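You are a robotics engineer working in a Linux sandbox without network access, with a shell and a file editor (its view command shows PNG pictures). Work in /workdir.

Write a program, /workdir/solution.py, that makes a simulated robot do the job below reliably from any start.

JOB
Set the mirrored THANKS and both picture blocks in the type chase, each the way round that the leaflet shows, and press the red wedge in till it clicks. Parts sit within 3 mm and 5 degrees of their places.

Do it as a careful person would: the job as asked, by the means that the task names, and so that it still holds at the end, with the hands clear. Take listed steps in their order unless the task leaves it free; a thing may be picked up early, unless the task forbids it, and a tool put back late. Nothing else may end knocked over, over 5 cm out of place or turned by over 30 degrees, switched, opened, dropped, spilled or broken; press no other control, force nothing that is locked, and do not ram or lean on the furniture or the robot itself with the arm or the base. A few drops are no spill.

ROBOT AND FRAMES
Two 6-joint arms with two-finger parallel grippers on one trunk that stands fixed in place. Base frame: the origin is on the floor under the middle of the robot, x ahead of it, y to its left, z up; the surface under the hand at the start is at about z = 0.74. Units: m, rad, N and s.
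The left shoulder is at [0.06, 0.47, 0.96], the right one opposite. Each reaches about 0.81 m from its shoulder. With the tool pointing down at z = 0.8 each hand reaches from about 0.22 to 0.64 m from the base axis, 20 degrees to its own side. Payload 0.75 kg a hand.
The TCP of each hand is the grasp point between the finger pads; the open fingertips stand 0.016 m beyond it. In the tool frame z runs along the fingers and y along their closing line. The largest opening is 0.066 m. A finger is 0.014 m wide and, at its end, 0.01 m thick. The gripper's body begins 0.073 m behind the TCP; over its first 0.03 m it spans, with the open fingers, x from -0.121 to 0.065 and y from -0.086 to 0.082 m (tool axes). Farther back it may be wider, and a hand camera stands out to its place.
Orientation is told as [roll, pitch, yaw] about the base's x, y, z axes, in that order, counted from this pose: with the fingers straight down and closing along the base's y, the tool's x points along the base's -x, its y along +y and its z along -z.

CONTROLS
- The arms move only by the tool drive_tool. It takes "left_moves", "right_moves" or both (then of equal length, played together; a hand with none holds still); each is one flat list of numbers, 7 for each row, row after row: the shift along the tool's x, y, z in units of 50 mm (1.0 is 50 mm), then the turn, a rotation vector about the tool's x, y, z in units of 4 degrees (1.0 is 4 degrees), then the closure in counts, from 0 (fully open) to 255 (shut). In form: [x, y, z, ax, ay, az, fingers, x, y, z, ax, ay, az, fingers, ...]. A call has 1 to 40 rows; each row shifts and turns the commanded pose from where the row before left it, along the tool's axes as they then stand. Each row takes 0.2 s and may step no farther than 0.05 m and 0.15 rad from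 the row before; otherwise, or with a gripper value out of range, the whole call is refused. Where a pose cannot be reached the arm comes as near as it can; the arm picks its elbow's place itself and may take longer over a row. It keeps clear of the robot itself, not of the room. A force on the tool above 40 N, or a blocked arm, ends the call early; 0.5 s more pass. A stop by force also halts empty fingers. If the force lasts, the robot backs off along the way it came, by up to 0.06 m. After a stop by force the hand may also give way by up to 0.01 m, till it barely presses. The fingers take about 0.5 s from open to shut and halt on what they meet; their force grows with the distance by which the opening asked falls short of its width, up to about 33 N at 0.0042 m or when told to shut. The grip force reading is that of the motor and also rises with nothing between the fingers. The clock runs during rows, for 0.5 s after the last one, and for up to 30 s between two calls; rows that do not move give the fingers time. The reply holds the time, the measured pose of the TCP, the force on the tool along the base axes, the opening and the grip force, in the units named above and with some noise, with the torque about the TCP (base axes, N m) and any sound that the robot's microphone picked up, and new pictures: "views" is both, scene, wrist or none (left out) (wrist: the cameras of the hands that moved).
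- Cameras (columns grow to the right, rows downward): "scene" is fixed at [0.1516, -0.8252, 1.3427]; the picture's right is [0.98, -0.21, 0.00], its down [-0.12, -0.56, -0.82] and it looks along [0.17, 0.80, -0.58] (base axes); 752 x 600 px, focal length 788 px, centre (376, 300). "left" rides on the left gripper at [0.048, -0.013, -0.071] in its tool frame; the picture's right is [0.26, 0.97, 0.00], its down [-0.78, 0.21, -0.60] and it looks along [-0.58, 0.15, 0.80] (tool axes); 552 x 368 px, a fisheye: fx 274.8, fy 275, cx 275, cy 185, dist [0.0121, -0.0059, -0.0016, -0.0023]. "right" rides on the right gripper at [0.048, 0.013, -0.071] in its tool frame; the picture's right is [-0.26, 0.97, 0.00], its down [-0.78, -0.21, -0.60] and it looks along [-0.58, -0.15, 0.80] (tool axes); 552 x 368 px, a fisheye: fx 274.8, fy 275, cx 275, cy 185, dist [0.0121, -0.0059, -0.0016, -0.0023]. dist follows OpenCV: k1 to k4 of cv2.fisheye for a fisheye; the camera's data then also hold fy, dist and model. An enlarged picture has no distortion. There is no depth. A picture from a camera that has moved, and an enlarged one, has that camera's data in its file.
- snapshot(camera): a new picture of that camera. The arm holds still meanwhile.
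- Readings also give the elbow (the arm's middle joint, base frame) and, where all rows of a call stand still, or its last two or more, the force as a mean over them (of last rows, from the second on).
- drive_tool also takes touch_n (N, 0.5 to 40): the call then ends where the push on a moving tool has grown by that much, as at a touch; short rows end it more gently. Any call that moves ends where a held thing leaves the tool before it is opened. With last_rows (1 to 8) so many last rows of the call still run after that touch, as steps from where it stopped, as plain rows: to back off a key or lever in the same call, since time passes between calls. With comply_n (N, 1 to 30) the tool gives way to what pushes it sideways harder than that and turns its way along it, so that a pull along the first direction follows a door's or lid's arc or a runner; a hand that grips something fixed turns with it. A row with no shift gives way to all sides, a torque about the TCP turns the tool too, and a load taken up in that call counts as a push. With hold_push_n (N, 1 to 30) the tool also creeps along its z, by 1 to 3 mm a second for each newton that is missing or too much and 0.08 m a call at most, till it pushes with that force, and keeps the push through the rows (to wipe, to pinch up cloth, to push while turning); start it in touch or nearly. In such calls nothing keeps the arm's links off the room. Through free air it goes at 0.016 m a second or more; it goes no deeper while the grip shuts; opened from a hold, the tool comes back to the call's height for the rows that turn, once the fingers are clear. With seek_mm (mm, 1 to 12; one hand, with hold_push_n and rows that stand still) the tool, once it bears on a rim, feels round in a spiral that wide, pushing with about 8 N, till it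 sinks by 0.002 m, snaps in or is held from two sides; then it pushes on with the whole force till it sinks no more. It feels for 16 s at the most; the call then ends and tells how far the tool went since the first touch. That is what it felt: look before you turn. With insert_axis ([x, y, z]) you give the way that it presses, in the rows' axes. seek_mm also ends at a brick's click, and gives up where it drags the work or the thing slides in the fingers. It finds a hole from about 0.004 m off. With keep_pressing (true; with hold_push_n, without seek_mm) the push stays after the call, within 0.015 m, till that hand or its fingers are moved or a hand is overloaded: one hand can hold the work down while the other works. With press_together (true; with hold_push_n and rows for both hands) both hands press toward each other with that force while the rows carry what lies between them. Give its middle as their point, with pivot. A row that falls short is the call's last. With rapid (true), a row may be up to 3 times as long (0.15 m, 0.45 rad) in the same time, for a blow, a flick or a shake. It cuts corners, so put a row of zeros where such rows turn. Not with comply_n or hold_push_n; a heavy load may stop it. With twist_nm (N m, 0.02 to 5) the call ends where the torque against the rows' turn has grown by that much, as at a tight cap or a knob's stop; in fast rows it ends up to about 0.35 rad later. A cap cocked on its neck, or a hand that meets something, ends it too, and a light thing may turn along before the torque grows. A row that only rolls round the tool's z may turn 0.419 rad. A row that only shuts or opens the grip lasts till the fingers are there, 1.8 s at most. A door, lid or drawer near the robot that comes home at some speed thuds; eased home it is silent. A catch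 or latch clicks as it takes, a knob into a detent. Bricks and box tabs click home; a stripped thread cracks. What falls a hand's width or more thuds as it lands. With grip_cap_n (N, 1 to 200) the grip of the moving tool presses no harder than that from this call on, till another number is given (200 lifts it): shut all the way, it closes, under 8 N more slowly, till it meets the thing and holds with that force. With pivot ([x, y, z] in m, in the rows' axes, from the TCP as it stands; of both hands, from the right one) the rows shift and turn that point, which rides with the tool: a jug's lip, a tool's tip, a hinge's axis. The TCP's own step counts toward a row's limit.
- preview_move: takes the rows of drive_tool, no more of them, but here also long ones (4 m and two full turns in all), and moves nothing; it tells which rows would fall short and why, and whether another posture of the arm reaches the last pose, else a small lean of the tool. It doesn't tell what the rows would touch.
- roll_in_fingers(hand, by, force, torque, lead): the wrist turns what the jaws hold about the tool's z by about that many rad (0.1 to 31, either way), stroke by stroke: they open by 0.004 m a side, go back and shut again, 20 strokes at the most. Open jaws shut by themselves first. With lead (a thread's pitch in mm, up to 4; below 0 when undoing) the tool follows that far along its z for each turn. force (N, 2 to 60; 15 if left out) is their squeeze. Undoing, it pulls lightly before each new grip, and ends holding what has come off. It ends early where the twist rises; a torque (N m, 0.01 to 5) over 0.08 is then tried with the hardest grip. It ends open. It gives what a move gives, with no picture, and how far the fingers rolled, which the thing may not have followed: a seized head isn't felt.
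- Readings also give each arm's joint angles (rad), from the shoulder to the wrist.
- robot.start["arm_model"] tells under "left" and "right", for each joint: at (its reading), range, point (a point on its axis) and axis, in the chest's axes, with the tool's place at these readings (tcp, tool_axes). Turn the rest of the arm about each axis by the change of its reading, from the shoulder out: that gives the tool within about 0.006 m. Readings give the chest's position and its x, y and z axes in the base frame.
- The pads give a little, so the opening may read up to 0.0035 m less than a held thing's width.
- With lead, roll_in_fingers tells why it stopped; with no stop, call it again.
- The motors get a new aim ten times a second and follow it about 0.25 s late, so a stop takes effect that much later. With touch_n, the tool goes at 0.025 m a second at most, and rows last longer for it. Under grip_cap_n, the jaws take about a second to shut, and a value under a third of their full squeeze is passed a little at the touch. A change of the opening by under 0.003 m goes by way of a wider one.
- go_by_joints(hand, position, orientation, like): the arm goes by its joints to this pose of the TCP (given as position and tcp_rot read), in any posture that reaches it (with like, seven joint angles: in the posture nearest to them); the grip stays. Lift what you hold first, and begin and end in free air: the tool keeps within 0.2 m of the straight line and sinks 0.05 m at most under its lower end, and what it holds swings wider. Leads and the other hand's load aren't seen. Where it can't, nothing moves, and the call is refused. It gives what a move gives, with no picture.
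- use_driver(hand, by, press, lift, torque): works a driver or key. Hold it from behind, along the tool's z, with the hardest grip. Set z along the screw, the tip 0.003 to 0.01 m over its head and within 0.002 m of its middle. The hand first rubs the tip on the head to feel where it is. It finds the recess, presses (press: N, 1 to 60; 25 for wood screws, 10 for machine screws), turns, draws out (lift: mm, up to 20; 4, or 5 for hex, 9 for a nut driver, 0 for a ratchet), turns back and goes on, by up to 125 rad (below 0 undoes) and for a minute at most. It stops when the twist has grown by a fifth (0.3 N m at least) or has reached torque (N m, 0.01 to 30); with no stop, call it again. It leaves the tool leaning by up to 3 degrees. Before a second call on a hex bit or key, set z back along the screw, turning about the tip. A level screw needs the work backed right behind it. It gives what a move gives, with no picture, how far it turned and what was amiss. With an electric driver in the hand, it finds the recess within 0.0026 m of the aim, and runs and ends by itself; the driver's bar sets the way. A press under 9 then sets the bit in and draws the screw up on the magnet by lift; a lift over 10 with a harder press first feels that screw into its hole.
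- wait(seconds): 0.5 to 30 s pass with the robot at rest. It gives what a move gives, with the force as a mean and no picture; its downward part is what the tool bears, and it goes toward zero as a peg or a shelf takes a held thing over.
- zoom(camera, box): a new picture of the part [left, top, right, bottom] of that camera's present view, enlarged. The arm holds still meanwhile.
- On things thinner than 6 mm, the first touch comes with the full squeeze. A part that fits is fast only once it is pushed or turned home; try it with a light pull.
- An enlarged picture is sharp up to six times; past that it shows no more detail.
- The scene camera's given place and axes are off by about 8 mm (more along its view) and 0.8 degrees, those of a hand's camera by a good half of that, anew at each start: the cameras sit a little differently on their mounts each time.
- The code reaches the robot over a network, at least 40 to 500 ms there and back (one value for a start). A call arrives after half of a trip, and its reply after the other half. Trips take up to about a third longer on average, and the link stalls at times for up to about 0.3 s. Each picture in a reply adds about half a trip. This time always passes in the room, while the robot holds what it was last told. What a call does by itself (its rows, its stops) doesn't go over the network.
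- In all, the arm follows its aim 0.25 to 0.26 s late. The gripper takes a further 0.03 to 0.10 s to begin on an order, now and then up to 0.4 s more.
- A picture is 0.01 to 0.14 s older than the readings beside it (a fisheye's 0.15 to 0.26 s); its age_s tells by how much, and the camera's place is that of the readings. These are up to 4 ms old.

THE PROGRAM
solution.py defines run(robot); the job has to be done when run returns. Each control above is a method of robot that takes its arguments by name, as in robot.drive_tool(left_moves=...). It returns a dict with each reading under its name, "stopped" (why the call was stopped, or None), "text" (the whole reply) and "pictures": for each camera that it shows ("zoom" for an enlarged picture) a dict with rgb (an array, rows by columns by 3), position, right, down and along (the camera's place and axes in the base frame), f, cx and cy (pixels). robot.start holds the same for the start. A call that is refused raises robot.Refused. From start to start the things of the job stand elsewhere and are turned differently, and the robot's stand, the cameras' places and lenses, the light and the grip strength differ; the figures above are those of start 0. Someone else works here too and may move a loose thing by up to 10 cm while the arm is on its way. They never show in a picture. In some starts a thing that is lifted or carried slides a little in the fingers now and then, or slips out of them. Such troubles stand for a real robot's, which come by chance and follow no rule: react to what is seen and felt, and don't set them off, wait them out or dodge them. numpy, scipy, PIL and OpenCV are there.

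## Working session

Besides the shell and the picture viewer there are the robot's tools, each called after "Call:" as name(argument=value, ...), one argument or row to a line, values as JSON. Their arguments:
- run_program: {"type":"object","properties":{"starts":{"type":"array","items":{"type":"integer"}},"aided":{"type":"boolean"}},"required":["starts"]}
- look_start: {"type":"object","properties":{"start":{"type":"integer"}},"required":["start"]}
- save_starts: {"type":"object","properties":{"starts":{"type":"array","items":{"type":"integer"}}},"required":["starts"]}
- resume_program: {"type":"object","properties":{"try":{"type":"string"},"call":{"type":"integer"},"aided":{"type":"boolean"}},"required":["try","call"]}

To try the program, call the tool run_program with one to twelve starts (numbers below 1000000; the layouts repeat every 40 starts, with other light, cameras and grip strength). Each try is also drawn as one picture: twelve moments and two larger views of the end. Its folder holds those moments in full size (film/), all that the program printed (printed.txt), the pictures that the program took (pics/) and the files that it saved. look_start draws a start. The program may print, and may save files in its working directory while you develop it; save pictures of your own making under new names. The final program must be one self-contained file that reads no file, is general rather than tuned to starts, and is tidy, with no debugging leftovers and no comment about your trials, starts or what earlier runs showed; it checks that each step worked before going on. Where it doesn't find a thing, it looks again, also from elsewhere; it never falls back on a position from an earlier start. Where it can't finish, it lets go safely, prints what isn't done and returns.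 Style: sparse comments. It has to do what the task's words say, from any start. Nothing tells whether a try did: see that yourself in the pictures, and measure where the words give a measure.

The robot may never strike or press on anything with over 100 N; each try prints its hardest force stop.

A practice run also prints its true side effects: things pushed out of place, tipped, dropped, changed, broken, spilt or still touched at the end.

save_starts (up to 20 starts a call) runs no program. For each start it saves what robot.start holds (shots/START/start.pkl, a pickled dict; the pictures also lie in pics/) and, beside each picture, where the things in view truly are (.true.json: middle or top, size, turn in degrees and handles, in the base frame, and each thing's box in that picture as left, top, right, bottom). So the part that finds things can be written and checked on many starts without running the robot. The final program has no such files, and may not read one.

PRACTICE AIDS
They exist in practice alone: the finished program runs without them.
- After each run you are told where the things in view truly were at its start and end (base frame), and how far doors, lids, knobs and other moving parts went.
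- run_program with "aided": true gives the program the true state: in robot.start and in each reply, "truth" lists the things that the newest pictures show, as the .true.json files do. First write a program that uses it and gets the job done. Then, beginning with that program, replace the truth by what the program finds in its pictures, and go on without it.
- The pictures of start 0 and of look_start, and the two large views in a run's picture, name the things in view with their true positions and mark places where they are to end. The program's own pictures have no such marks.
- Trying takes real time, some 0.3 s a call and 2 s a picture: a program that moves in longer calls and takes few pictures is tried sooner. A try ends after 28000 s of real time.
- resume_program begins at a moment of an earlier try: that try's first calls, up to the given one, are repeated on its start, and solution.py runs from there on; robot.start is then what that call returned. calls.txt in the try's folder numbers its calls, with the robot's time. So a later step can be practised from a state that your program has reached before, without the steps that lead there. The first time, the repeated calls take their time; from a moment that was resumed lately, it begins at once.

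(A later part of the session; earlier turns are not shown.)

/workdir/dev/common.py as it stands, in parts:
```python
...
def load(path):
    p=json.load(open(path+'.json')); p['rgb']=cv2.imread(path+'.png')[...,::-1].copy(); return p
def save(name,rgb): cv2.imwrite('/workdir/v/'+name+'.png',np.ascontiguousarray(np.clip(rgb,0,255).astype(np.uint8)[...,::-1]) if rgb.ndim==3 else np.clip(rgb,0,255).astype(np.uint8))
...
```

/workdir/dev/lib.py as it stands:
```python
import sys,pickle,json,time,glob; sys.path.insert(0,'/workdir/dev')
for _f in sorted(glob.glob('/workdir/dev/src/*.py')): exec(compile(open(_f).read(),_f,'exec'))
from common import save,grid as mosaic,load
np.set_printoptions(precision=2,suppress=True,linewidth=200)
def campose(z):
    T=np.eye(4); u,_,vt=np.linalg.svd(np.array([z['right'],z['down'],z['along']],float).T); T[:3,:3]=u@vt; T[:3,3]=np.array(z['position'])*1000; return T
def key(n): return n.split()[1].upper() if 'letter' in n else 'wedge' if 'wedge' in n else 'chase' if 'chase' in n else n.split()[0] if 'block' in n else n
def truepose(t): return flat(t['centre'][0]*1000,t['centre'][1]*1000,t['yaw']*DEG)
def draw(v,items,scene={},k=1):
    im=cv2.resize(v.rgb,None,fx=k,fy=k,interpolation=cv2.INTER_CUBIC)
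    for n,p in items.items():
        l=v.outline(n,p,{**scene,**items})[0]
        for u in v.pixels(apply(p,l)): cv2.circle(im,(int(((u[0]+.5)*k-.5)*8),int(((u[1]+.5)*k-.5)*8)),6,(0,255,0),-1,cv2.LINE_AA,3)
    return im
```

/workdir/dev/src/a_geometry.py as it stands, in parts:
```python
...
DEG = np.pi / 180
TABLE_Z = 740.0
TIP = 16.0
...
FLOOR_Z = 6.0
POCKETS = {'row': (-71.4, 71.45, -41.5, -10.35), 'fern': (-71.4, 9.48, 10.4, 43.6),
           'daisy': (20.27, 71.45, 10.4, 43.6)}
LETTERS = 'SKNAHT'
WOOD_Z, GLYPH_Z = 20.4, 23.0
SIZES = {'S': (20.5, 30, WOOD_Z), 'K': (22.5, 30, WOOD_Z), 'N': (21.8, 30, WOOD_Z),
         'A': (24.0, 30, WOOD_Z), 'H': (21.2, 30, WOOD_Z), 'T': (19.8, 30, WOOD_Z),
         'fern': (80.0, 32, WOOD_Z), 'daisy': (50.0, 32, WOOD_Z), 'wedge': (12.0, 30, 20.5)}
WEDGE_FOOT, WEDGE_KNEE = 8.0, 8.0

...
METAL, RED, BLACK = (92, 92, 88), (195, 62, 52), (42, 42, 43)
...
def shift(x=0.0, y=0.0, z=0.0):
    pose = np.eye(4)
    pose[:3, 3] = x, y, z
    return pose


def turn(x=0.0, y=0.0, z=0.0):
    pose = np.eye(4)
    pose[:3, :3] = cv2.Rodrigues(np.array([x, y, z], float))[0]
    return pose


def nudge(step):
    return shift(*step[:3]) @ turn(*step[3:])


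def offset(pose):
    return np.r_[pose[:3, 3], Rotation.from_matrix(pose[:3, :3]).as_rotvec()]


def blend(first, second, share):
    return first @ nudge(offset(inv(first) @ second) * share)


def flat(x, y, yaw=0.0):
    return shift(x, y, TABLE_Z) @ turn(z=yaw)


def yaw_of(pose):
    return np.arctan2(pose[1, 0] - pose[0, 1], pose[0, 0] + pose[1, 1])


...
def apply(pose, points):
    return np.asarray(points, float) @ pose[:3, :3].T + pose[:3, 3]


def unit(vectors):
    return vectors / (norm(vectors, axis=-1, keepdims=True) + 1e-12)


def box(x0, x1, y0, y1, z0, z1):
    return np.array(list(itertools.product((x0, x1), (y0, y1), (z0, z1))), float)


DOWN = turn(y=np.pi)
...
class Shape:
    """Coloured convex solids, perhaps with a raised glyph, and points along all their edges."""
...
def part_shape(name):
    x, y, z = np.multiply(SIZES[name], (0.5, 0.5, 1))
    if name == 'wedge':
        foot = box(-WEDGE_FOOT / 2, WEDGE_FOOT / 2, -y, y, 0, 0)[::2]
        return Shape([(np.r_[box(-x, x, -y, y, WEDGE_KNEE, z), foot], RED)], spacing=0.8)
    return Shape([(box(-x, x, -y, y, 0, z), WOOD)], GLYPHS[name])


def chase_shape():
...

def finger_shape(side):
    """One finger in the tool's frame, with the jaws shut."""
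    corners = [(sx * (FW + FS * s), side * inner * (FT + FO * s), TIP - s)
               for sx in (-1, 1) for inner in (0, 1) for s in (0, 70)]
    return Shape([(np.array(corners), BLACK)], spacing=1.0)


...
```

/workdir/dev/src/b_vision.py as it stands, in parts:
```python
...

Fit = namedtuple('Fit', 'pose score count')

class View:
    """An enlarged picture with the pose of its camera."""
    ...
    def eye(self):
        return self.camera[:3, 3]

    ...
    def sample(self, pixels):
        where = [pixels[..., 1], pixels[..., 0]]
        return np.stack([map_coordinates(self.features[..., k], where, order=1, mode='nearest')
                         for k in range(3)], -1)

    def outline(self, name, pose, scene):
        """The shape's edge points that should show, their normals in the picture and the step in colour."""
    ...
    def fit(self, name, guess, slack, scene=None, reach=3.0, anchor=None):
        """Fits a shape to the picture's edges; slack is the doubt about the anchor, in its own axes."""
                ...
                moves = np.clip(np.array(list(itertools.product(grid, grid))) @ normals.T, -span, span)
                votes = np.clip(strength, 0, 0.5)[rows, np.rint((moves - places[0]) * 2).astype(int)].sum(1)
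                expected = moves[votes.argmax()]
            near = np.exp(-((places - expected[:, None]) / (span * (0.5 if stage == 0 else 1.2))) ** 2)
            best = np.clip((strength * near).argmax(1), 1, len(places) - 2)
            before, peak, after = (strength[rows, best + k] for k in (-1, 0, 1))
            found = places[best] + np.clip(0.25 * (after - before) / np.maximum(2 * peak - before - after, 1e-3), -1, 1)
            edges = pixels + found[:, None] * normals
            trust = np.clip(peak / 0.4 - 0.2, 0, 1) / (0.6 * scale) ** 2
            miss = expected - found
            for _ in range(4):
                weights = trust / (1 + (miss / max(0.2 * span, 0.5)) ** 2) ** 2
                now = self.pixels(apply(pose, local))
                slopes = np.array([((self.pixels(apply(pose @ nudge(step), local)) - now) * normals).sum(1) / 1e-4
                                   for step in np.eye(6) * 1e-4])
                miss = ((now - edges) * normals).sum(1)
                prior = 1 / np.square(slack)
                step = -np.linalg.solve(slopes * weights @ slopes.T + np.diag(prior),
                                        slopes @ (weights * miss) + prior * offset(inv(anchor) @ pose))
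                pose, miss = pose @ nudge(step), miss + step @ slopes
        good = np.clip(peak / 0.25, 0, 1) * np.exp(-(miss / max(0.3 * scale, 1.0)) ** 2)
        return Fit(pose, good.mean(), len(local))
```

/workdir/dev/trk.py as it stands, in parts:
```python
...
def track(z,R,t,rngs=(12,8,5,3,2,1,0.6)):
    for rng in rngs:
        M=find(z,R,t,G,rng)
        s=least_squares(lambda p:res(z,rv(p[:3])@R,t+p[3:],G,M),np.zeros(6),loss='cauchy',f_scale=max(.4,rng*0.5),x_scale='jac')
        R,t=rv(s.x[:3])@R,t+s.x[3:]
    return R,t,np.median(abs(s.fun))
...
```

```bash
cd /workdir && python - <<'E'
import re
s=open('dev/src/a_geometry.py').read()
a=s.index('def finger_shape'); 
s=s[:a]+'''def finger_corners(side, opening, length):
    """One finger's end in the tool's frame."""
    return np.array([(x, side * (opening / 2 + y), TIP - s) for s in (0, length)
                     for x in (5 + 0.19 * s, -5 - 0.376 * s) for y in (0.106 * s, 1.7 + 0.457 * s)])


SHAPES = {name: part_shape(name) for name in SIZES}
SHAPES['chase'] = chase_shape()
SHAPES['tips'] = Shape([(finger_corners(side, 66.1, 30), BLACK) for side in (1, -1)], spacing=1.0)
SHAPES.update({side: Shape([(finger_corners(side, 0, 75), BLACK)], spacing=20) for side in (1, -1)})
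'''
s=s.replace('WOOD_Z, GLYPH_Z = 20.4, 23.0','WOOD_Z, GLYPH_Z = 20.3, 23.0').replace("(12.0, 30, 20.5)","(12.0, 30, 20.7)").replace('WEDGE_FOOT, WEDGE_KNEE = 8.0, 8.0','WEDGE_FOOT, WEDGE_KNEE = 5.0, 7.4')
open('dev/src/a_geometry.py','w').write(s)
E
cat > dev/src/c_arm.py <<'E'


# ---------------------------------------------------------------- one arm

LOWEST = np.array([-3.0, -1.75, 0.45, -3.0, 0.25, -2.98])
HIGHEST = np.array([3.0, 1.19, 2.9, 3.0, 2.15, 2.98])
DEAD_BAND = np.array([4.0, 12.3, 7.5, 2.1, 1.4, 5.7]) / 1000
SAG = 3.7e-5
TIPS_ON_TCP = shift(x=2.5)
ELBOW = (59.55, 300.0)
FOREARM, HAND = 300.0, 199.7


def reading(reply, hand):
    pose = shift(*np.multiply(reply[hand + '_position'], 1000))
    pose[:3, :3] = Rotation.from_euler('xyz', reply[hand + '_tcp_rot']).as_matrix()
    return pose @ DOWN


def told_camera(picture):
    pose = shift(*np.multiply(picture['position'], 1000))
    pose[:3, :3] = Rotation.from_matrix(np.transpose([picture[k] for k in ('right', 'down', 'along')])).as_matrix()
    return pose


class Arm:
    """An arm with what has been learnt of its joints' offsets and of its camera's seat."""

    def __init__(self, robot, hand):
        self.robot, self.hand = robot, hand
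        self.side = 1 if hand == 'right' else -1
        self.shoulder = np.array([60.0, -470.0 * self.side, 960.0])
        self.lens = robot.start['pictures'][hand]
        self.told_mount = inv(reading(robot.start, hand)) @ told_camera(self.lens)
        self.mount = inv(TIPS_ON_TCP) @ self.told_mount
        self.errors = np.zeros(12)
        self.aim, self.heading = None, np.zeros(6)
        self.closure = 0.0
        self.read(robot.start)

    def forward(self, q):
        s = self.side
        return (shift(*self.shoulder) @ turn(z=s * q[0]) @ turn(y=q[1]) @ shift(ELBOW[0], 0, ELBOW[1])
                @ turn(y=q[2]) @ shift(z=FOREARM) @ turn(z=s * q[3]) @ turn(y=q[4]) @ turn(z=s * q[5])
                @ shift(z=HAND))

    def inverse(self, pose):
        wrist = pose[:3, 3] - HAND * pose[:3, 2] - self.shoulder
        upper, crook = np.hypot(*ELBOW), np.arctan2(*ELBOW)
        bend = np.arccos(np.clip((wrist @ wrist - upper ** 2 - FOREARM ** 2) / (2 * upper * FOREARM), -1, 1))
        swing = np.arctan2(wrist[1], wrist[0])
        lift = (np.arctan2(np.hypot(*wrist[:2]), wrist[2])
                - np.arctan2(FOREARM * np.sin(bend), upper + FOREARM * np.cos(bend)))
        rest = inv(turn(z=swing) @ turn(y=lift + bend)) @ pose
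        s = self.side
        return np.array([s * swing, lift - crook, bend + crook, s * np.arctan2(rest[1, 2], rest[0, 2]),
                         np.arccos(np.clip(rest[2, 2], -1, 1)), s * np.arctan2(rest[2, 1], -rest[2, 0])])

    def tool_at(self, q):
        return shift(*self.errors[9:]) @ self.forward(q + self.errors[:6]) @ TIPS_ON_TCP

    def camera_at(self, q):
        return self.tool_at(q) @ shift(z=TIP) @ turn(*self.errors[6:9]) @ shift(z=-TIP) @ self.mount

    def joints_for(self, tool):
        return self.inverse(shift(*-self.errors[9:]) @ tool @ inv(TIPS_ON_TCP)) - self.errors[:6]

    def margin(self, q):
        """How far the nearest joint is from the end of its useful range."""
        return min((q - LOWEST).min(), (HIGHEST - q).min())

    def jacobian(self, q, point=(0, 0, 0)):
        here = apply(self.tool_at(q), point)
        return np.transpose([(apply(self.tool_at(q + step), point) - here) / 1e-5 for step in np.eye(6) * 1e-5])

    @property
    def tool(self):
        return self.tool_at(self.q)

    @property
    def fingers(self):
        return {side: self.tool @ shift(y=side * self.opening / 2) for side in (1, -1)}

    def read(self, reply):
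        self.q = self.inverse(reading(reply, self.hand))
        self.opening = reply[self.hand + '_grip_width'] * 1000
        self.force = np.array(reply[self.hand + '_force'])
        self.reply = reply

    def play(self, aims, closure=None, rest=1, **options):
        """Sends the commanded pose through these joint angles."""
        self.closure = self.closure if closure is None else closure
        rows, last = [], self.aim
        for aim in aims:
            whole = offset(inv(self.forward(last)) @ self.forward(aim))
            count = int(max(norm(whole[:3]) / 35, norm(whole[3:]) / 0.13)) + 1
            for q in np.linspace(last, aim, count + 1)[1:]:
                step = offset(inv(self.forward(last)) @ self.forward(q))
                rows.append(([*step[:3] / 50, *step[3:] / (4 * DEG), self.closure], q))
                last = q
        rows += [([0] * 6 + [self.closure], last)] * rest
        for first in range(0, len(rows), 40):
            batch = rows[first:first + 40]
            moves = [float(value) for row, _ in batch for value in row]
            self.read(self.robot.drive_tool(**{self.hand + '_moves': moves}, **options))
            self.aim = batch[-1][1]
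            if self.reply['stopped']:
                self.aim = self.q
                return False
        return True

    def follow(self, path, **options):
        """Takes the joints along a path, allowing for their sag and friction."""
        aims, last = [], self.q
        for q in path:
            self.heading = np.clip(self.heading + (q - last) / 5e-4, -1, 1)
            aims.append(q + SAG * self.jacobian(q)[2] + self.heading * DEAD_BAND)
            last = q
        return self.play(aims, **options)

    def line(self, goal, step=4.0):
        count = int(norm(goal[:3, 3] - self.tool[:3, 3]) / step) + 1
        return [self.joints_for(blend(self.tool, goal, (k + 1) / count)) for k in range(count)]

    def trim(self, goal, point=(0, 0, TIP), within=0.4, tries=5):
        """Closes in on a pose. The wrist only moves in jerks, so the big joints do the fine part."""
        for _ in range(tries):
            wrist = self.joints_for(goal)[3:] - self.q[3:]
            wrist[abs(wrist) < 0.007] = 0
            miss = apply(goal, point) - apply(self.tool, point)
            if norm(miss * (1, 1, 0.5)) < within and not wrist.any():
                break
            slopes = self.jacobian(self.q, point)
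            change = np.r_[np.linalg.solve(slopes[:, :3], miss - slopes[:, 3:] @ wrist), wrist]
            change[abs(change) < 3e-4] = 0
            back = change * self.heading < 0
            fresh = self.q + change + SAG * self.jacobian(self.q)[2] + np.sign(change) * DEAD_BAND
            self.heading = np.where(change == 0, self.heading, np.sign(change))
            self.play([np.where(back, fresh, self.aim + change)])
        return norm(apply(goal, point) - apply(self.tool, point))

    def jump(self, tool):
        """Goes by the joints through free air, which also makes the commanded pose known."""
        pose = self.forward(self.joints_for(tool))
        angles = Rotation.from_matrix((pose @ DOWN)[:3, :3]).as_euler('xyz')
        self.read(self.robot.go_by_joints(hand=self.hand, position=(pose[:3, 3] / 1000).tolist(),
                                          orientation=angles.tolist()))
        self.aim = self.q if self.reply['stopped'] else self.inverse(pose)

    def open_to(self, opening, **options):
        return self.play([], closure=float(np.clip(255 * (1 - opening / 66.1), 0, 255)), rest=3, **options)

    def zoom(self, points):
        """An enlarged picture that covers these points as far as the camera sees them."""
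        local = apply(inv(self.camera_at(self.q)), points)
        angle = np.arctan2(norm(local[:, :2], axis=1), local[:, 2])
        radius = angle * np.polyval([*self.lens['dist'][::-1], 1], angle ** 2) * self.lens['f']
        pixels = unit(local[:, :2]) * radius[:, None] + (self.lens['cx'], self.lens['cy'])
        size = np.array(self.lens['rgb'].shape[1::-1])
        low, high = np.clip(pixels.min(0), 0, size), np.clip(pixels.max(0), 0, size)
        extent = np.clip(high - low, max(92, 0.5 * (high - low).max()), size)
        low = np.clip((low + high - extent) / 2, 0, size - extent)
        picture = self.robot.zoom(camera=self.hand, box=[int(v) for v in (*low, *(low + extent))])['pictures']['zoom']
        self.q = self.inverse(told_camera(picture) @ inv(self.told_mount))
        return View(picture, self.camera_at(self.q))

    def looking_at(self, point, distance, yaw, lean=(0, 0)):
        """The tool pose that has a point in the part of the picture which the fingers leave free."""
        pose = turn(*lean) @ turn(z=yaw) @ DOWN
        seen = apply(self.mount, unit(np.array([0, -0.42, 1])) * distance)
        return shift(*(point - apply(pose, seen))) @ pose

    def find_fingertips(self):
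        """Measures where the camera sits relative to the open fingers."""
        tool = self.tool
        view = self.zoom(apply(tool, box(-22, 20, -48, 48, -5, TIP + 6)))
        view.camera = self.mount
        fits = [view.fit('tips', shift(*start), (8, 8, 8, 1e-3, 1e-3, 1e-3), reach=6, anchor=np.eye(4))
                for start in itertools.product((-7, 0, 7), (-7, 0, 7), (-6, 6))]
        best = max(fits, key=lambda fit: fit.score)
        if best.score > 0.55:
            self.mount = shift(*-best.pose[:3, 3]) @ self.mount
        return best


def calibrate(sightings, chase):
    """Fits the arms' errors, and the chase's pose, to (arm, joints, chase as its camera saw it)."""
    arms = list(dict.fromkeys(arm for arm, _, _ in sightings))
    doubt = np.array([0.01, 0.01, 0.015, 0.04, 0.04, 0.05, 0.008, 0.008, 0.008, 3, 3, 3])

    def misses(values):
        pose, found = flat(*values[:3]), []
        for arm, errors in zip(arms, values[4:].reshape(-1, 12)):
            arm.errors = errors + np.r_[np.zeros(11), values[3]]
            found.append(errors / doubt)
        for arm, q, seen in sightings:
            miss = offset(inv(pose) @ arm.camera_at(q) @ seen) / (0.6, 0.6, 0.8, 0.003, 0.003, 0.002)
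            found.append(miss / (1 + miss @ miss / 25) ** 0.4)
        return np.concatenate(found + [values[3:4] / 20])

    start = np.r_[chase[:2, 3], yaw_of(chase), 0, np.zeros(12 * len(arms))]
    values = least_squares(misses, start, x_scale=np.r_[10, 10, 0.03, 5, np.tile(doubt, len(arms))]).x
    misses(values)
    return flat(*values[:3])
E
cat > dev/build.sh <<'E'
#!/bin/bash
# usage: build.sh [extra files appended]
cd /workdir; cat dev/src/*.py "$@" > solution.py; python -m py_compile solution.py && wc -l solution.py
E
chmod +x dev/build.sh
cat > dev/harness.py <<'E'


import pickle
np.set_printoptions(precision=2,suppress=True,linewidth=200)
def key(n): return n.split()[1].upper() if 'letter' in n else 'wedge' if 'wedge' in n else 'chase' if 'chase' in n else n.split()[0] if 'block' in n else n
def truepose(t): return flat(t['centre'][0]*1000,t['centre'][1]*1000,t['yaw']*DEG)
def show(p): return offset(p)*[1,1,1,57.3,57.3,57.3]
def draw(v,items,scene={}):
    im=v.rgb.copy()
    for n,p in items.items():
        l=v.outline(n,p,{**scene,**items})[0]
        for u in v.pixels(apply(p,l)): cv2.circle(im,(int(u[0]*8),int(u[1]*8)),6,(0,255,0),-1,cv2.LINE_AA,3)
    return im
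NPIC=[0]
def keep(tag,v,items={},scene={}):
    NPIC[0]+=1; cv2.imwrite(f'd{NPIC[0]:03d}_{tag}.jpg',draw(v,items,scene)[...,::-1])
def widefit(v,n,g,r,slack,reach=6,scene=None):
    F=[v.fit(n,shift(a,b,0)@g,slack,scene,reach=reach,anchor=g) for a in r for b in r]
    f=max(F,key=lambda f:f.score*min(1,f.count/80)); return v.fit(n,f.pose,slack,scene,reach=1.5,anchor=g)
def park(a): return shift(300,-470*a.side,1080)@DOWN
def setup(robot):
    T={key(t['name']):truepose(t) for t in robot.start['truth']}
    arms=[Arm(robot,h) for h in ('right','left')]
    for a in arms: a.jump(park(a))
    S=[]; chase=T['chase']
    for a in arms:
        guess=chase; first=True
        for yaw,lean in ((.8,(0,0)),(-.5,(.2,0)),(2.2,(.3,-.3)),(1.4,(-.1,-.3)),(.2,(.4,-.2)),(3,(.3,-.2))):
            for k in np.arange(0,.8,.1):
                d=unit(chase[:2,3]-a.shoulder[:2]); l=np.array([lean[0]*a.side,lean[1]])+k*np.array([d[1],-d[0]])
                for dist in range(250,600,20):
                    p=a.looking_at(chase[:3,3],dist,yaw*a.side,l)
                    if p[2,3]>TABLE_Z+270: break
                q=a.joints_for(p)
                if a.margin(q)>.05: break
            else: continue
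            a.follow([q],rest=3)
            if first:
                f=a.find_fingertips(); print(a.hand,'tips',round(f.score,2),f.count,show(f.pose))
            v=a.zoom(apply(guess,box(-110,110,-80,80,0,15)))
            f=widefit(v,'chase',guess,(-21,-7,7,21) if first else (-10,0,10),(30,30,30,.1,.1,.1),reach=10); first=False
            print(a.hand,'chase',round(f.score,2),f.count,show(inv(chase)@f.pose)); 
            if f.score>.5: S.append((a,a.q,inv(v.camera)@f.pose)); guess=f.pose
        a.follow([a.joints_for(park(a))])
    c=calibrate(S,chase); print('chase',show(inv(chase)@c))
    for a in arms: print(a.hand,a.errors[:9]/DEG,a.errors[9:])
    for a,q,s in S: print('  ',show(inv(c)@a.camera_at(q)@s))
    T['chase']=c
    return arms,T
E
cat > dev/x1.py <<'E'
def run(robot):
    arms,T=setup(robot)
    pickle.dump(([(a.mount,a.errors,a.aim,a.heading,a.told_mount) for a in arms],T),open('cal.pkl','wb'))
E
dev/build.sh dev/harness.py dev/x1.py
```

```text
566 solution.py
```

Call:
run_program(
  starts=[0],
  aided=true,
)

```text
start 0: the program ran to its end; ended at 85 s after 30 calls; force stops 0; side effects: none; picture: runs/011_start0/film.png
truly, at the start (base frame, m): type chase middle [0.425, -0.111, 0.747], turned 88.0 degrees; letter s block middle [0.5, -0.355, 0.752], turned -59.0 degrees; letter k block middle [0.308, -0.183, 0.752], turned -95.0 degrees; letter n block middle [0.363, 0.128, 0.752], turned -35.0 degrees; letter a block middle [0.447, -0.246, 0.752], turned 98.0 degrees; letter h block middle [0.323, 0.058, 0.752], turned -163.0 degrees; letter t block middle [0.303, 0.004, 0.752], turned -7.0 degrees; fern block middle [0.457, 0.061, 0.752], turned -148.0 degrees; daisy block middle [0.317, -0.368, 0.752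], turned -139.0 degrees; locking wedge middle [0.397, -0.247, 0.75], turned 143.0 degrees; daisy pane middle [0.444, -0.48, 0.796], turned -90.0 degrees; fern pane middle [0.382, -0.48, 0.796], turned -90.0 degrees; fern pane middle [0.508, -0.48, 0.796], turned -90.0 degrees; fern pane middle [0.444, -0.56, 0.796], turned -90.0 degrees; daisy pane middle [0.382, -0.56, 0.796], turned -90.0 degrees; daisy pane middle [0.506, -0.56, 0.796], turned -90.0 degrees
truly, at the end (base frame, m): type chase middle [0.425, -0.111, 0.747], turned 88.0 degrees; letter s block middle [0.5, -0.355, 0.752], turned -59.0 degrees; letter k block middle [0.308, -0.183, 0.752], turned -95.0 degrees; letter n block middle [0.363, 0.128, 0.752], turned -35.0 degrees; letter a block middle [0.447, -0.246, 0.752], turned 98.0 degrees; letter h block middle [0.323, 0.058, 0.752], turned -163.0 degrees; letter t block middle [0.303, 0.004, 0.752], turned -7.0 degrees; fern block middle [0.457, 0.061, 0.752], turned -148.0 degrees; daisy block middle [0.317, -0.368, 0.752], turned -139.0 degrees; locking wedge middle [0.397, -0.247, 0.75], turned 143.0 degrees; fern pane middle [0.382, -0.48, 0.796], turned -90.0 degrees; daisy pane middle [0.382, -0.56, 0.796], turned -90.0 degrees; daisy pane middle [0.444, -0.48, 0.796], turned -90.0 degrees; fern pane middle [0.444, -0.56, 0.796], turned -90.0 degrees; fern pane middle [0.508, -0.48, 0.796], turned -90.0 degrees; marble base middle [0.44, 0.44, 0.757], turned -90.0 degrees
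right tips 0.52 200 [ 6.67  0.19  1.37 -0.    0.    0.  ]
right chase 0.89 781 [-15.73   2.61  -2.29   0.25   1.64  -3.75]
right chase 0.86 808 [-5.45  8.19 -2.92  1.07  0.89 -3.52]
right chase 0.82 803 [-12.81  -7.32  -6.16   0.74   0.71  -3.62]
right chase 0.76 831 [-18.27  -5.4   -0.81  -0.54   0.68  -3.76]
right chase 0.71 859 [-10.05   8.77 -10.85   2.05   0.81  -3.12]
right chase 0.79 801 [-5.52 -8.83 -3.54  1.02  0.52 -3.55]
left tips 0.42 196 [ 2.02  3.02 -5.65 -0.   -0.    0.  ]
left chase 0.67 862 [-14.3  -14.02  16.52  -2.55   2.54   1.95]
left chase 0.67 863 [-11.72  -5.72  12.46  -2.74   1.96   2.06]
left chase 0.77 804 [-24.49 -12.24  23.44  -2.5    3.66   1.18]
left chase 0.66 869 [-25.19  -9.14  19.17  -2.69   3.87   0.39]
left chase 0.65 861 [-11.07  -9.7   17.15  -1.91   2.32   1.92]
left chase 0.75 874 [-25.38 -10.96  18.66  -1.73   2.94   1.56]
chase [ 0.97 -0.79  0.    0.    0.   -0.02]
right [ 0.03  0.3  -0.54  0.6  -0.33 -3.55 -0.01 -1.29 -0.09] [-1.58  2.39  1.65]
left [-0.92  0.74 -0.71  0.73  3.39 -2.59  1.04  0.19  0.13] [ 1.58 -2.39 -2.1 ]
   [-0.21  1.59  0.34 -0.52 -0.21 -0.08]
   [ 2.82  1.93  0.81 -0.85  0.56 -0.22]
   [-0.24 -1.23 -0.26  0.26  0.08  0.11]
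   [-1.32 -0.21 -0.02 -0.03 -0.25  0.17]
   [ 1.59  1.47 -1.37 -0.65  0.3  -0.49]
   [ 1.8  -2.44  0.33  0.99  0.39  0.13]
   [ 0.98 -0.01 -0.32  0.11  0.18 -0.02]
   [ 1.03  1.64 -0.3  -1.48  0.34 -0.02]
   [-1.05 -0.77  1.05 -0.02 -0.35  0.08]
   [-0.71 -0.16 -0.51  0.13  0.07 -0.08]
   [ 1.28  0.78 -0.1  -0.15  0.23  0.  ]
   [-1.5  -0.09  1.17  0.21 -0.87 -0.01]
```

```bash
cd /workdir && ls runs/011_start0/pics | head -30 | tr '\n' ' '; cat > dev/t6.py <<'E'
exec(open('/workdir/dev/lib.py').read())
import trk
exec(open('/workdir/dev/harness.py').read().split('def draw')[0])
def widefit(v,n,g,r,slack,reach=6,scene=None):
    F=[v.fit(n,shift(a,b,0)@g,slack,scene,reach=reach,anchor=g) for a in r for b in r]
    f=max(F,key=lambda f:f.score*min(1,f.count/80)); return v.fit(n,f.pose,slack,scene,reach=1.5,anchor=g)
Z=[load(f[:-4]) for f in sorted(glob.glob('runs/011_start0/pics/*zoom.png'))]
ims=[]
for i,z in enumerate(Z):
    v=View(z,campose(z))
    if i in (0,7): ims.append(v.rgb); continue
    g=flat(425,-111,88*DEG); f=widefit(v,'chase',shift(0,-12,5)@g,(-8,8),(30,30,30,.1,.1,.1),reach=10)
    P=inv(v.camera)@f.pose@shift(z=15)
    print(z['rgb'].shape,round(z['f']),round(f.score,2),show(inv(g)@f.pose),end=' ')
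    ims.append(draw(v,{'chase':f.pose}))
    z['rgb']=np.pad(z['rgb'],((0,552-z['rgb'].shape[0]),(0,552-z['rgb'].shape[1]),(0,0)),mode='edge')
    R,t,e=trk.track(z,P[:3,:3],P[:3,3],(2,1,.6)); Q=np.eye(4); Q[:3,:3]=R; Q[:3,3]=t
    print(show(inv(P)@Q),round(e,2))
save('a',mosaic([ims[i] for i in (0,7,2,5,9,13)],3))
E
python dev/t6.py
```

```text
000_left.json 000_left.png 000_right.json 000_right.png 000_scene.json 000_scene.png 005_zoom.json 005_zoom.png 006_zoom.json 006_zoom.png 009_zoom.json 009_zoom.png 012_zoom.json 012_zoom.png 014_zoom.json 014_zoom.png 017_zoom.json 017_zoom.png 020_zoom.json 020_zoom.png 024_zoom.json 024_zoom.png 025_zoom.json 025_zoom.png 029_zoom.json 029_zoom.png 032_zoom.json 032_zoom.png 034_zoom.json 034_zoom.png (552, 552, 3) 549 0.89 [-15.73   2.61  -2.29   0.25   1.64  -3.75] [ 0.01 -0.   -0.35  0.04 -0.08 -0.01] 0.07
(552, 552, 3) 593 0.86 [-5.45  8.19 -2.92  1.07  0.89 -3.52] [ 0.04 -0.04 -0.38  0.19  0.03 -0.  ] 0.08
(552, 552, 3) 739 0.82 [-12.81  -7.32  -6.16   0.74   0.7   -3.62] [-0.31  0.01  0.11  0.28 -0.43  0.09] 0.09
(552, 552, 3) 775 0.76 [-18.27  -5.41  -0.83  -0.55   0.66  -3.76] [-0.01  0.18  0.01 -0.12  0.01 -0.02] 0.06
(552, 552, 3) 775 0.71 [-10.05   8.77 -10.85   2.05   0.81  -3.12] [-0.66  0.57  0.92  0.02 -0.18  0.05] 0.07
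(552, 552, 3) 677 0.79 [-5.52 -8.83 -3.54  1.01  0.53 -3.55] [-0.42  0.08 -0.14 -0.22 -0.49 -0.01] 0.11
(552, 552, 3) 633 0.67 [-14.3  -14.02  16.52  -2.55   2.54   1.95] [ 0.5   0.24  0.93 -0.12  0.24 -0.1 ] 0.15
(552, 552, 3) 618 0.67 [-11.72  -5.71  12.49  -2.73   1.95   2.06] [0.1  0.17 0.3  1.02 0.19 0.03] 0.12
(552, 552, 3) 729 0.47 [ -8.68 -12.37  21.5   -3.88   3.7    1.1 ] [ 0.2   0.14  1.71  1.58 -0.03  0.03] 0.08
(552, 552, 3) 714 0.66 [-25.19  -9.13  19.19  -2.69   3.87   0.39] [ 0.77  0.61  1.51  0.06  0.13 -0.03] 0.18
(552, 552, 3) 824 0.65 [-11.07  -9.7   17.15  -1.91   2.32   1.92] [ 0.59  0.39  1.08 -0.05  0.17 -0.08] 0.13
(552, 552, 3) 622 0.74 [-25.32 -10.95  18.8   -1.7    2.88   1.56] [ 0.17  0.   -0.33  0.15  0.71  0.02] 0.09
```

View /workdir/v/a.png

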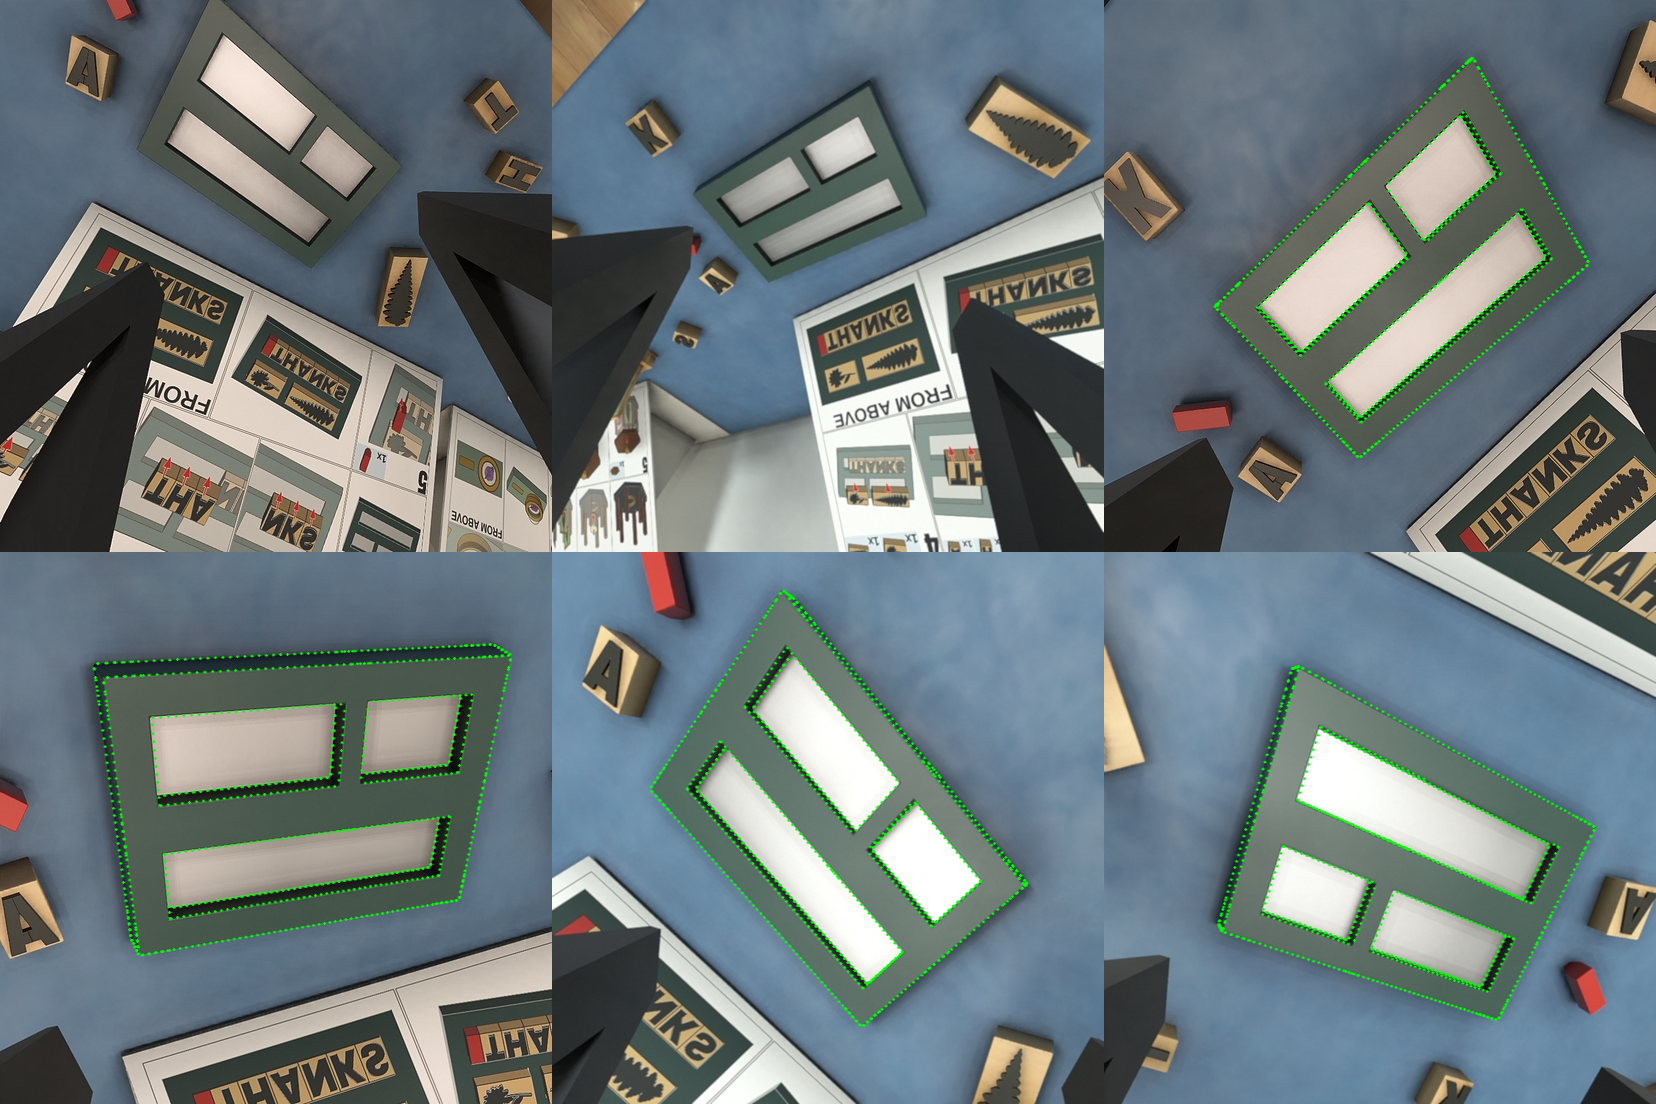

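```bash
cd /workdir && python - <<'E'
s=open('dev/src/b_vision.py').read()
s=s.replace('''            trust = np.clip(peak / 0.4 - 0.2, 0, 1) / (0.6 * scale) ** 2
            miss = expected - found
''','''            trust = np.clip(peak / 0.4 - 0.2, 0, 1) * np.clip(peak * norm(steps, axis=1) / TW, 0, 1) ** 2 / (0.6 * scale) ** 2
            # Blur moves every edge toward its dark side; by how much is fitted along with the pose.
            bloom = np.clip(self.sample(edges + 2 * normals)[:, 2] - self.sample(edges - 2 * normals)[:, 2], -0.2, 0.2) / 0.2
            miss = expected - found
''')
s=s.replace('''                                   for step in np.eye(6) * 1e-4])
''','''                                   for step in np.eye(6) * 1e-4] + [bloom])
''')
s=s.replace("prior = 1 / np.square(slack)","prior = 1 / np.square([*slack, BL])")
s=s.replace("prior * offset(inv(anchor) @ pose))","prior * np.r_[offset(inv(anchor) @ pose), 0])").replace("pose @ nudge(step), miss + step @ slopes","pose @ nudge(step[:6]), miss + step @ slopes")
s=s.replace("Fit = namedtuple","TW, BL = 0.15, 1.0\nFit = namedtuple")
open('dev/src/b_vision.py','w').write(s)
E
cat > dev/t7.py <<'E'
exec(open('/workdir/dev/lib.py').read())
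exec(open('/workdir/dev/harness.py').read().split('def draw')[0])
class RB: pass
rb=RB(); rb.start=pickle.load(open('shots/0/start.pkl','rb'))
arms={h:Arm(rb,h) for h in('right','left')}
arms['right'].mount=shift(-6.3,-.2,-1.4)@arms['right'].mount; arms['left'].mount=shift(-1.9,-2.2,5.3)@arms['left'].mount
Z=[load(f[:-4]) for f in sorted(glob.glob('runs/011_start0/pics/*zoom.png'))]
Z=[('right',z) for z in Z[1:7]]+[('left',z) for z in Z[8:]]+[(l[1],l[3]) for l in pickle.load(open('runs/010_start0/log.pkl','rb'))[0] if l[0]=='chase']
arms['right'].errors=np.r_[np.array([0,.19,-.84,.65,-.26,-3.23,-.13,-.46,-.08])*DEG,-4.5,-2,0]; arms['left'].errors=np.r_[np.array([-.9,.53,-.34,.79,3.33,-2.26,.55,.31,.1])*DEG,2,-2,0]
g=flat(425,-111,88*DEG); V=[]
for h,z in Z:
    a=arms[h]; q=a.inverse(told_camera(z)@inv(a.told_mount)); v=View(z,a.camera_at(q)); f=v.fit('chase',g,(30,30,30,.01,.01,.1),reach=10); V.append((a,q,v,f.pose))
for TW,BL in ((.01,.001),(.01,1),(.15,1),(.25,1),(.4,1)):
    F=[v.fit('chase',p,(30,30,30,.1,.1,.1),reach=2) for a,q,v,p in V]
    S=[(a,q,inv(v.camera)@f.pose) for (a,q,v,p),f in zip(V,F)]
    c=calibrate(S,g); E=np.array([show(inv(c)@a.camera_at(q)@s) for a,q,s in S]); print(TW,BL,np.mean([f.score for f in F]).round(2),np.sqrt((E[:12]**2).mean(0)),np.sqrt((E[12:]**2).mean(0)))
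    for a in arms.values(): print('    ',a.hand,a.errors[:9]/DEG,a.errors[9:])
E
python dev/t7.py
```

```text
0.01 0.001 0.76 [0.38 0.46 0.42 0.19 0.2  0.06] [0.35 0.47 0.23 0.25 0.14 0.07]
     right [ 0.37  0.32 -0.81  0.78 -0.29 -3.02 -0.08 -0.51 -0.05] [-1.89 -1.66 -0.88]
     left [-0.76  0.21 -0.15  0.78  3.21 -2.78  0.78  0.37  0.12] [1.89 1.66 0.46]
0.01 1 0.81 [0.4  0.4  0.38 0.15 0.22 0.07] [0.3  0.42 0.17 0.14 0.09 0.05]
     right [ 0.38  0.26 -0.88  0.7  -0.25 -3.01 -0.09 -0.51 -0.05] [-1.92 -1.47 -1.77]
     left [-0.77  0.29 -0.17  0.7   3.2  -2.72  0.78  0.39  0.12] [1.92 1.47 0.96]
0.15 1 0.79 [0.44 0.46 0.46 0.28 0.14 0.06] [0.34 0.52 0.2  0.24 0.14 0.06]
     right [ 0.33  0.37 -0.73  0.9  -0.33 -3.2  -0.1  -0.5  -0.04] [-1.76 -1.48 -0.16]
     left [-0.72  0.41 -0.15  0.76  3.17 -2.61  0.83  0.43  0.11] [1.76 1.48 2.24]
0.25 1 0.78 [0.45 0.49 0.57 0.37 0.17 0.07] [0.35 0.53 0.2  0.24 0.14 0.07]
     right [ 0.39  0.37 -0.73  0.89 -0.33 -3.18 -0.1  -0.5  -0.04] [-1.8  -1.63 -0.21]
     left [-0.69  0.47 -0.13  0.79  3.16 -2.53  0.85  0.44  0.1 ] [1.8  1.63 3.23]
0.4 1 0.76 [0.49 0.5  0.62 0.36 0.18 0.08] [0.4  0.55 0.3  0.24 0.2  0.11]
     right [ 0.46  0.36 -0.72  0.89 -0.33 -3.2  -0.1  -0.5  -0.04] [-1.84 -1.87 -0.2 ]
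     left [-0.64  0.51 -0.05  0.81  3.09 -2.38  0.85  0.47  0.1 ] [1.84 1.87 4.05]
```

```bash
cd /workdir && python - <<'E'
s=open('dev/src/b_vision.py').read()
s=s.replace(" * np.clip(peak * norm(steps, axis=1) / TW, 0, 1) ** 2","").replace("TW, BL = 0.15, 1.0\n","").replace("[*slack, BL]","[*slack, 1.0]")
open('dev/src/b_vision.py','w').write(s)
s=open('dev/src/c_arm.py').read()
s=s.replace("extent = np.clip(high - low, max(92, 0.5 * (high - low).max()), size)","extent = np.clip(0.92 * (high - low), 92, size)")
s=s.replace("if best.score > 0.55:","if best.score > 0.5:").replace("box(-22, 20, -48, 48, -5, TIP + 6)","box(-12, 14, -45, 45, 5, TIP + 4)")
open('dev/src/c_arm.py','w').write(s)
s=open('dev/src/a_geometry.py').read()
s=s.replace("finger_corners(side, 66.1, 30)","finger_corners(side, 66.1, 22)")
open('dev/src/a_geometry.py','w').write(s)
s=open('dev/harness.py').read()
s=s.replace('''        guess=chase; first=True
''','''        guess=chase; first=True
        for y in (-200,-100,0,-300):
            a.follow([a.joints_for(shift(260,y*a.side,1010)@DOWN)],rest=3)
            f=a.find_fingertips(); print(a.hand,'tips',round(f.score,2),f.count,show(f.pose))
            if f.score>.5: break
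''').replace('''            if first:
                f=a.find_fingertips(); print(a.hand,'tips',round(f.score,2),f.count,show(f.pose))
''','').replace("            print(a.hand,'chase',round(f.score,2),f.count,show(inv(chase)@f.pose)); \n","").replace("    for a,q,s in S: print('  ',show(inv(c)@a.camera_at(q)@s))\n","    print('rms',np.sqrt(np.mean([show(inv(c)@a.camera_at(q)@s)**2 for a,q,s in S],0)),len(S))\n")
s+='''
def grasp(flip,tilt,z=10.5,x=0):
    return shift(x,0,z+5*abs(np.sin(tilt)))@turn(z=flip*np.pi)@DOWN@turn(y=tilt)@shift(z=-TIP)
def glide(a,goal,**kw):
    q1=a.joints_for(goal); t0=a.tool; n=int(max(norm(goal[:3,3]-t0[:3,3])/25,abs(q1-a.q).max()/.1))+1; path=[]
    for k in range(1,n+1):
        s=k/n; z=unit(t0[:3,2]*(1-s)+goal[:3,2]*s); p=np.eye(4); x=unit(np.cross([0,1,0],z)); p[:3,:3]=np.c_[x,np.cross(z,x),z]
        p[:3,3]=apply(t0,(-2.5,0,0))*(1-s)+apply(goal,(-2.5,0,0))*s
        q=a.joints_for(p@TIPS_ON_TCP); q[5]=a.q[5]*(1-s)+q1[5]*s; path.append(q)
    return a.follow(path,**kw)
def place_of(n):
    if n in POCKETS: p=POCKETS[n]; return shift((p[0]+p[1])/2,(p[2]+p[3])/2,FLOOR_Z)
    r=POCKETS['row']; o=list(LETTERS)+['wedge']
    return shift(r[0]+sum(SIZES[m][0] for m in o[:o.index(n)])+SIZES[n][0]/2,(r[2]+r[3])/2,FLOOR_Z)
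def region(p,n,m): x,y,z=SIZES[n]; return apply(p,box(-x/2-m,x/2+m,-y/2-m,y/2+m,0,23))
def tr(a,n):
    t=[t for t in a.reply.get('truth',[]) if key(t['name'])==n]
    return [(t[0]['centre'],t[0]['yaw'],t[0]['tilt'])] if t else None
def pick(a,n,T,G):
    hover=shift(z=35)@T[n]@G
    up=a.tool.copy(); up[2,3]=max(up[2,3],hover[2,3]+20); a.follow(a.line(up,15),rest=0)
    glide(a,shift(z=30)@hover,closure=255*(1-43/66.1)); a.follow(a.line(hover,10),rest=2)
    for k in range(2):
        v=a.zoom(region(T[n],n,15)); sc={**T,**a.fingers}
        f=widefit(v,n,T[n],(-6,0,6),(10,10,2,.005,.005,.1),reach=4,scene=sc); print(n,'seen',round(f.score,2),f.count,show(inv(T[n])@f.pose))
        keep('hover',v,{n:f.pose},sc); T[n]=f.pose
        if f.score>.5: break
    goal=T[n]@G
    a.follow(a.line(shift(z=16)@goal,8)); a.follow(a.line(goal)); print(' at',show(inv(goal)@a.tool),a.trim(goal,within=.8,tries=2))
    a.play([],closure=255,rest=4); print(' shut',a.opening,a.reply[a.hand+'_grasp_force'],a.force,show(inv(goal)@a.tool))
    held=inv(a.tool)@T[n]; held[1,3]=0; T.pop(n)
    a.follow(a.line(shift(z=35)@a.tool,8),rest=2)
    return inhand(a,n,held,T)[0]
def inhand(a,n,held,T,m=4):
    v=a.zoom(region(a.tool@held,n,m)); sc={**T,**a.fingers}
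    f=v.fit(n,a.tool@held,(3,1,2,.01,.08,.01),sc); keep('held',v,{n:f.pose},sc)
    print(' held',round(f.score,2),f.count,show(inv(a.tool@held)@f.pose),a.opening)
    return inv(a.tool)@f.pose,v
'''
open('dev/harness.py','w').write(s)
E
cat > dev/x1.py <<'E'
def lookc(a,n,held,T,rel):
    held,v=inhand(a,n,held,T,m=28); sc={**T,**a.fingers,n:a.tool@held}
    f=v.fit('chase',T['chase'],(5,5,2,.004,.004,.03),sc); keep('chase',v,{'chase':f.pose},sc)
    print(' chase',round(f.score,2),f.count,show(inv(T['chase'])@f.pose)); 
    for m in rel: T[m]=f.pose@rel[m]
    T['chase']=f.pose
    return held
def run(robot):
    arms,T=setup(robot); a=arms[0]; rel={}
    for n in ('S','K','daisy','A'):
        opts=[]
        for flip in (0,1):
            for tilt in (15,10,20,0):
                G=grasp(flip,tilt*DEG); m=min(a.margin(a.joints_for(p@G)) for p in (T[n],T['chase']@place_of(n)))
                if m>.1: opts.append(G)
        G=opts[0]; held=pick(a,n,T,G)
        P=place_of(n)@shift(x=0 if n in POCKETS else 4)
        glide(a,T['chase']@P@shift(z=30)@inv(held)); a.follow(a.line(T['chase']@P@shift(z=14)@inv(held)),rest=2)
        held=lookc(a,n,held,T,rel); err=lambda:show(inv(T['chase']@P)@a.tool@held)
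        print(' before',err()); pt=held[:3,3]
        for k in range(4): a.trim(T['chase']@P@shift(z=11)@inv(held),pt,within=.3,tries=1); print(' trim',err(),a.force)
        held=lookc(a,n,held,T,rel); print(' seen',err())
        for z in (9,7,5,3,1,-1):
            a.follow(a.line(T['chase']@P@shift(z=z)@inv(held),1.)); print(' down',z,err(),a.force,a.reply['stopped'])
        held=lookc(a,n,held,T,rel); print(' seen',err())
        if n in LETTERS:
            for x in (-2,-4,-6):
                a.follow(a.line(T['chase']@P@shift(x,0,1)@inv(held),1.)); print(' slide',x,err(),a.force)
        T[n]=a.tool@held
        a.open_to(38); a.follow(a.line(shift(z=40)@a.tool,6),rest=2)
        v=a.zoom(apply(T['chase'],box(-80,80,-50,50,15,15))); sc={**T,**a.fingers}
        c=v.fit('chase',T['chase'],(5,5,2,.004,.004,.03),sc); f=v.fit(n,T[n],(5,5,5,.1,.1,.1),sc); keep('after',v,{n:f.pose,'chase':c.pose},sc)
        print(' RESULT',c.score,f.score,show(inv(c.pose@place_of(n))@f.pose),show(inv(T['chase'])@c.pose)); rel[n]=inv(c.pose)@f.pose; T[n]=f.pose; T['chase']=c.pose
E
dev/build.sh dev/harness.py dev/x1.py
```

```text
637 solution.py
```

Call:
run_program(
  starts=[0],
  aided=true,
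)

```text
start 0: the program crashed; ended at 103 s after 36 calls; force stops 0; side effects: none; picture: runs/012_start0/film.png
truly, at the start (base frame, m): type chase middle [0.425, -0.111, 0.747], turned 88.0 degrees; letter s block middle [0.5, -0.355, 0.752], turned -59.0 degrees; letter k block middle [0.308, -0.183, 0.752], turned -95.0 degrees; letter n block middle [0.363, 0.128, 0.752], turned -35.0 degrees; letter a block middle [0.447, -0.246, 0.752], turned 98.0 degrees; letter h block middle [0.323, 0.058, 0.752], turned -163.0 degrees; letter t block middle [0.303, 0.004, 0.752], turned -7.0 degrees; fern block middle [0.457, 0.061, 0.752], turned -148.0 degrees; daisy block middle [0.317, -0.368, 0.752], turned -139.0 degrees; locking wedge middle [0.397, -0.247, 0.75], turned 143.0 degrees; daisy pane middle [0.444, -0.48, 0.796], turned -90.0 degrees; fern pane middle [0.382, -0.48, 0.796], turned -90.0 degrees; fern pane middle [0.508, -0.48, 0.796], turned -90.0 degrees; fern pane middle [0.444, -0.56, 0.796], turned -90.0 degrees; daisy pane middle [0.382, -0.56, 0.796], turned -90.0 degrees; daisy pane middle [0.506, -0.56, 0.796], turned -90.0 degrees
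truly, at the end (base frame, m): type chase middle [0.425, -0.111, 0.747], turned 88.0 degrees; letter s block middle [0.5, -0.355, 0.752], turned -59.0 degrees; letter k block middle [0.308, -0.183, 0.752], turned -95.0 degrees; letter n block middle [0.363, 0.128, 0.752], turned -35.0 degrees; letter a block middle [0.447, -0.246, 0.752], turned 98.0 degrees; letter h block middle [0.323, 0.058, 0.752], turned -163.0 degrees; letter t block middle [0.303, 0.004, 0.752], turned -7.0 degrees; fern block middle [0.457, 0.061, 0.752], turned -148.0 degrees; daisy block middle [0.317, -0.368, 0.752], turned -139.0 degrees; locking wedge middle [0.397, -0.247, 0.75], turned 143.0 degrees; fern pane middle [0.508, -0.48, 0.796], turned -90.0 degrees; daisy pane middle [0.444, -0.48, 0.796], turned -90.0 degrees; fern pane middle [0.382, -0.48, 0.796], turned -90.0 degrees; pane stand middle [0.445, -0.52, 0.752], turned -90.0 degrees; daisy pane middle [0.506, -0.56, 0.796], turned -90.0 degrees; daisy pane middle [0.382, -0.56, 0.796], turned -90.0 degrees
right tips 0.76 121 [ 6.71  0.14  1.59 -0.    0.    0.01]
left tips 0.59 113 [ 1.79  3.   -6.24 -0.   -0.    0.  ]
chase [ 2.45  1.63  0.    0.    0.   -0.25]
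right [ 0.46 -0.02 -0.65  0.71 -0.26 -2.99 -0.06 -0.44 -0.08] [-1.87 -2.05 -2.67]
left [-0.66  0.18 -0.19  0.75  3.26 -2.59  0.7   0.37  0.09] [1.87 2.05 0.64]
rms [0.25 0.28 0.33 0.19 0.17 0.07] 12
Traceback (most recent call last):
  File "solution.py", line 620, in run
    G=opts[0]; held=pick(a,n,T,G)
                    ~~~~^^^^^^^^^
  File "solution.py", line 591, in pick
    f=widefit(v,n,T[n],(-6,0,6),(10,10,2,.005,.005,.1),reach=4,scene=sc); print(n,'seen',round(f.score,2),f.count,show(inv(T[n])@f.pose))
  File "solution.py", line 534, in widefit
    F=[v.fit(n,shift(a,b,0)@g,slack,scene,reach=reach,anchor=g) for a in r for b in r]
       ~~~~~^^^^^^^^^^^^^^^^^^^^^^^^^^^^^^^^^^^^^^^^^^^^^^^^^^^
  File "solution.py", line 280, in fit
    local, normals, steps, scale = self.outline(name, pose, scene)
                                   ~~~~~~~~~~~~^^^^^^^^^^^^^^^^^^^
  File "solution.py", line 255, in outline
    keep = self.inside(pixels) & (render(scene, self.eye, unit(points - self.eye))[0] > distance - 0.4)
                                  ~~~~~~^^^^^^^^^^^^^^^^^^^^^^^^^^^^^^^^^^^^^^^^^^
  File "solution.py", line 210, in render
    near, seen = SHAPES[name].cast(apply(inv(pose), eye), rays @ pose[:3, :3], pose[2, :3])
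                 ~~~~~~^^^^^^
KeyError: 'daisy pane'
```

```bash
cd /workdir && sed -i "s/for t in robot.start\['truth'\]}/for t in robot.start['truth'] if key(t['name']) in SHAPES}/" dev/harness.py && dev/build.sh dev/harness.py dev/x1.py
```

```text
637 solution.py
```

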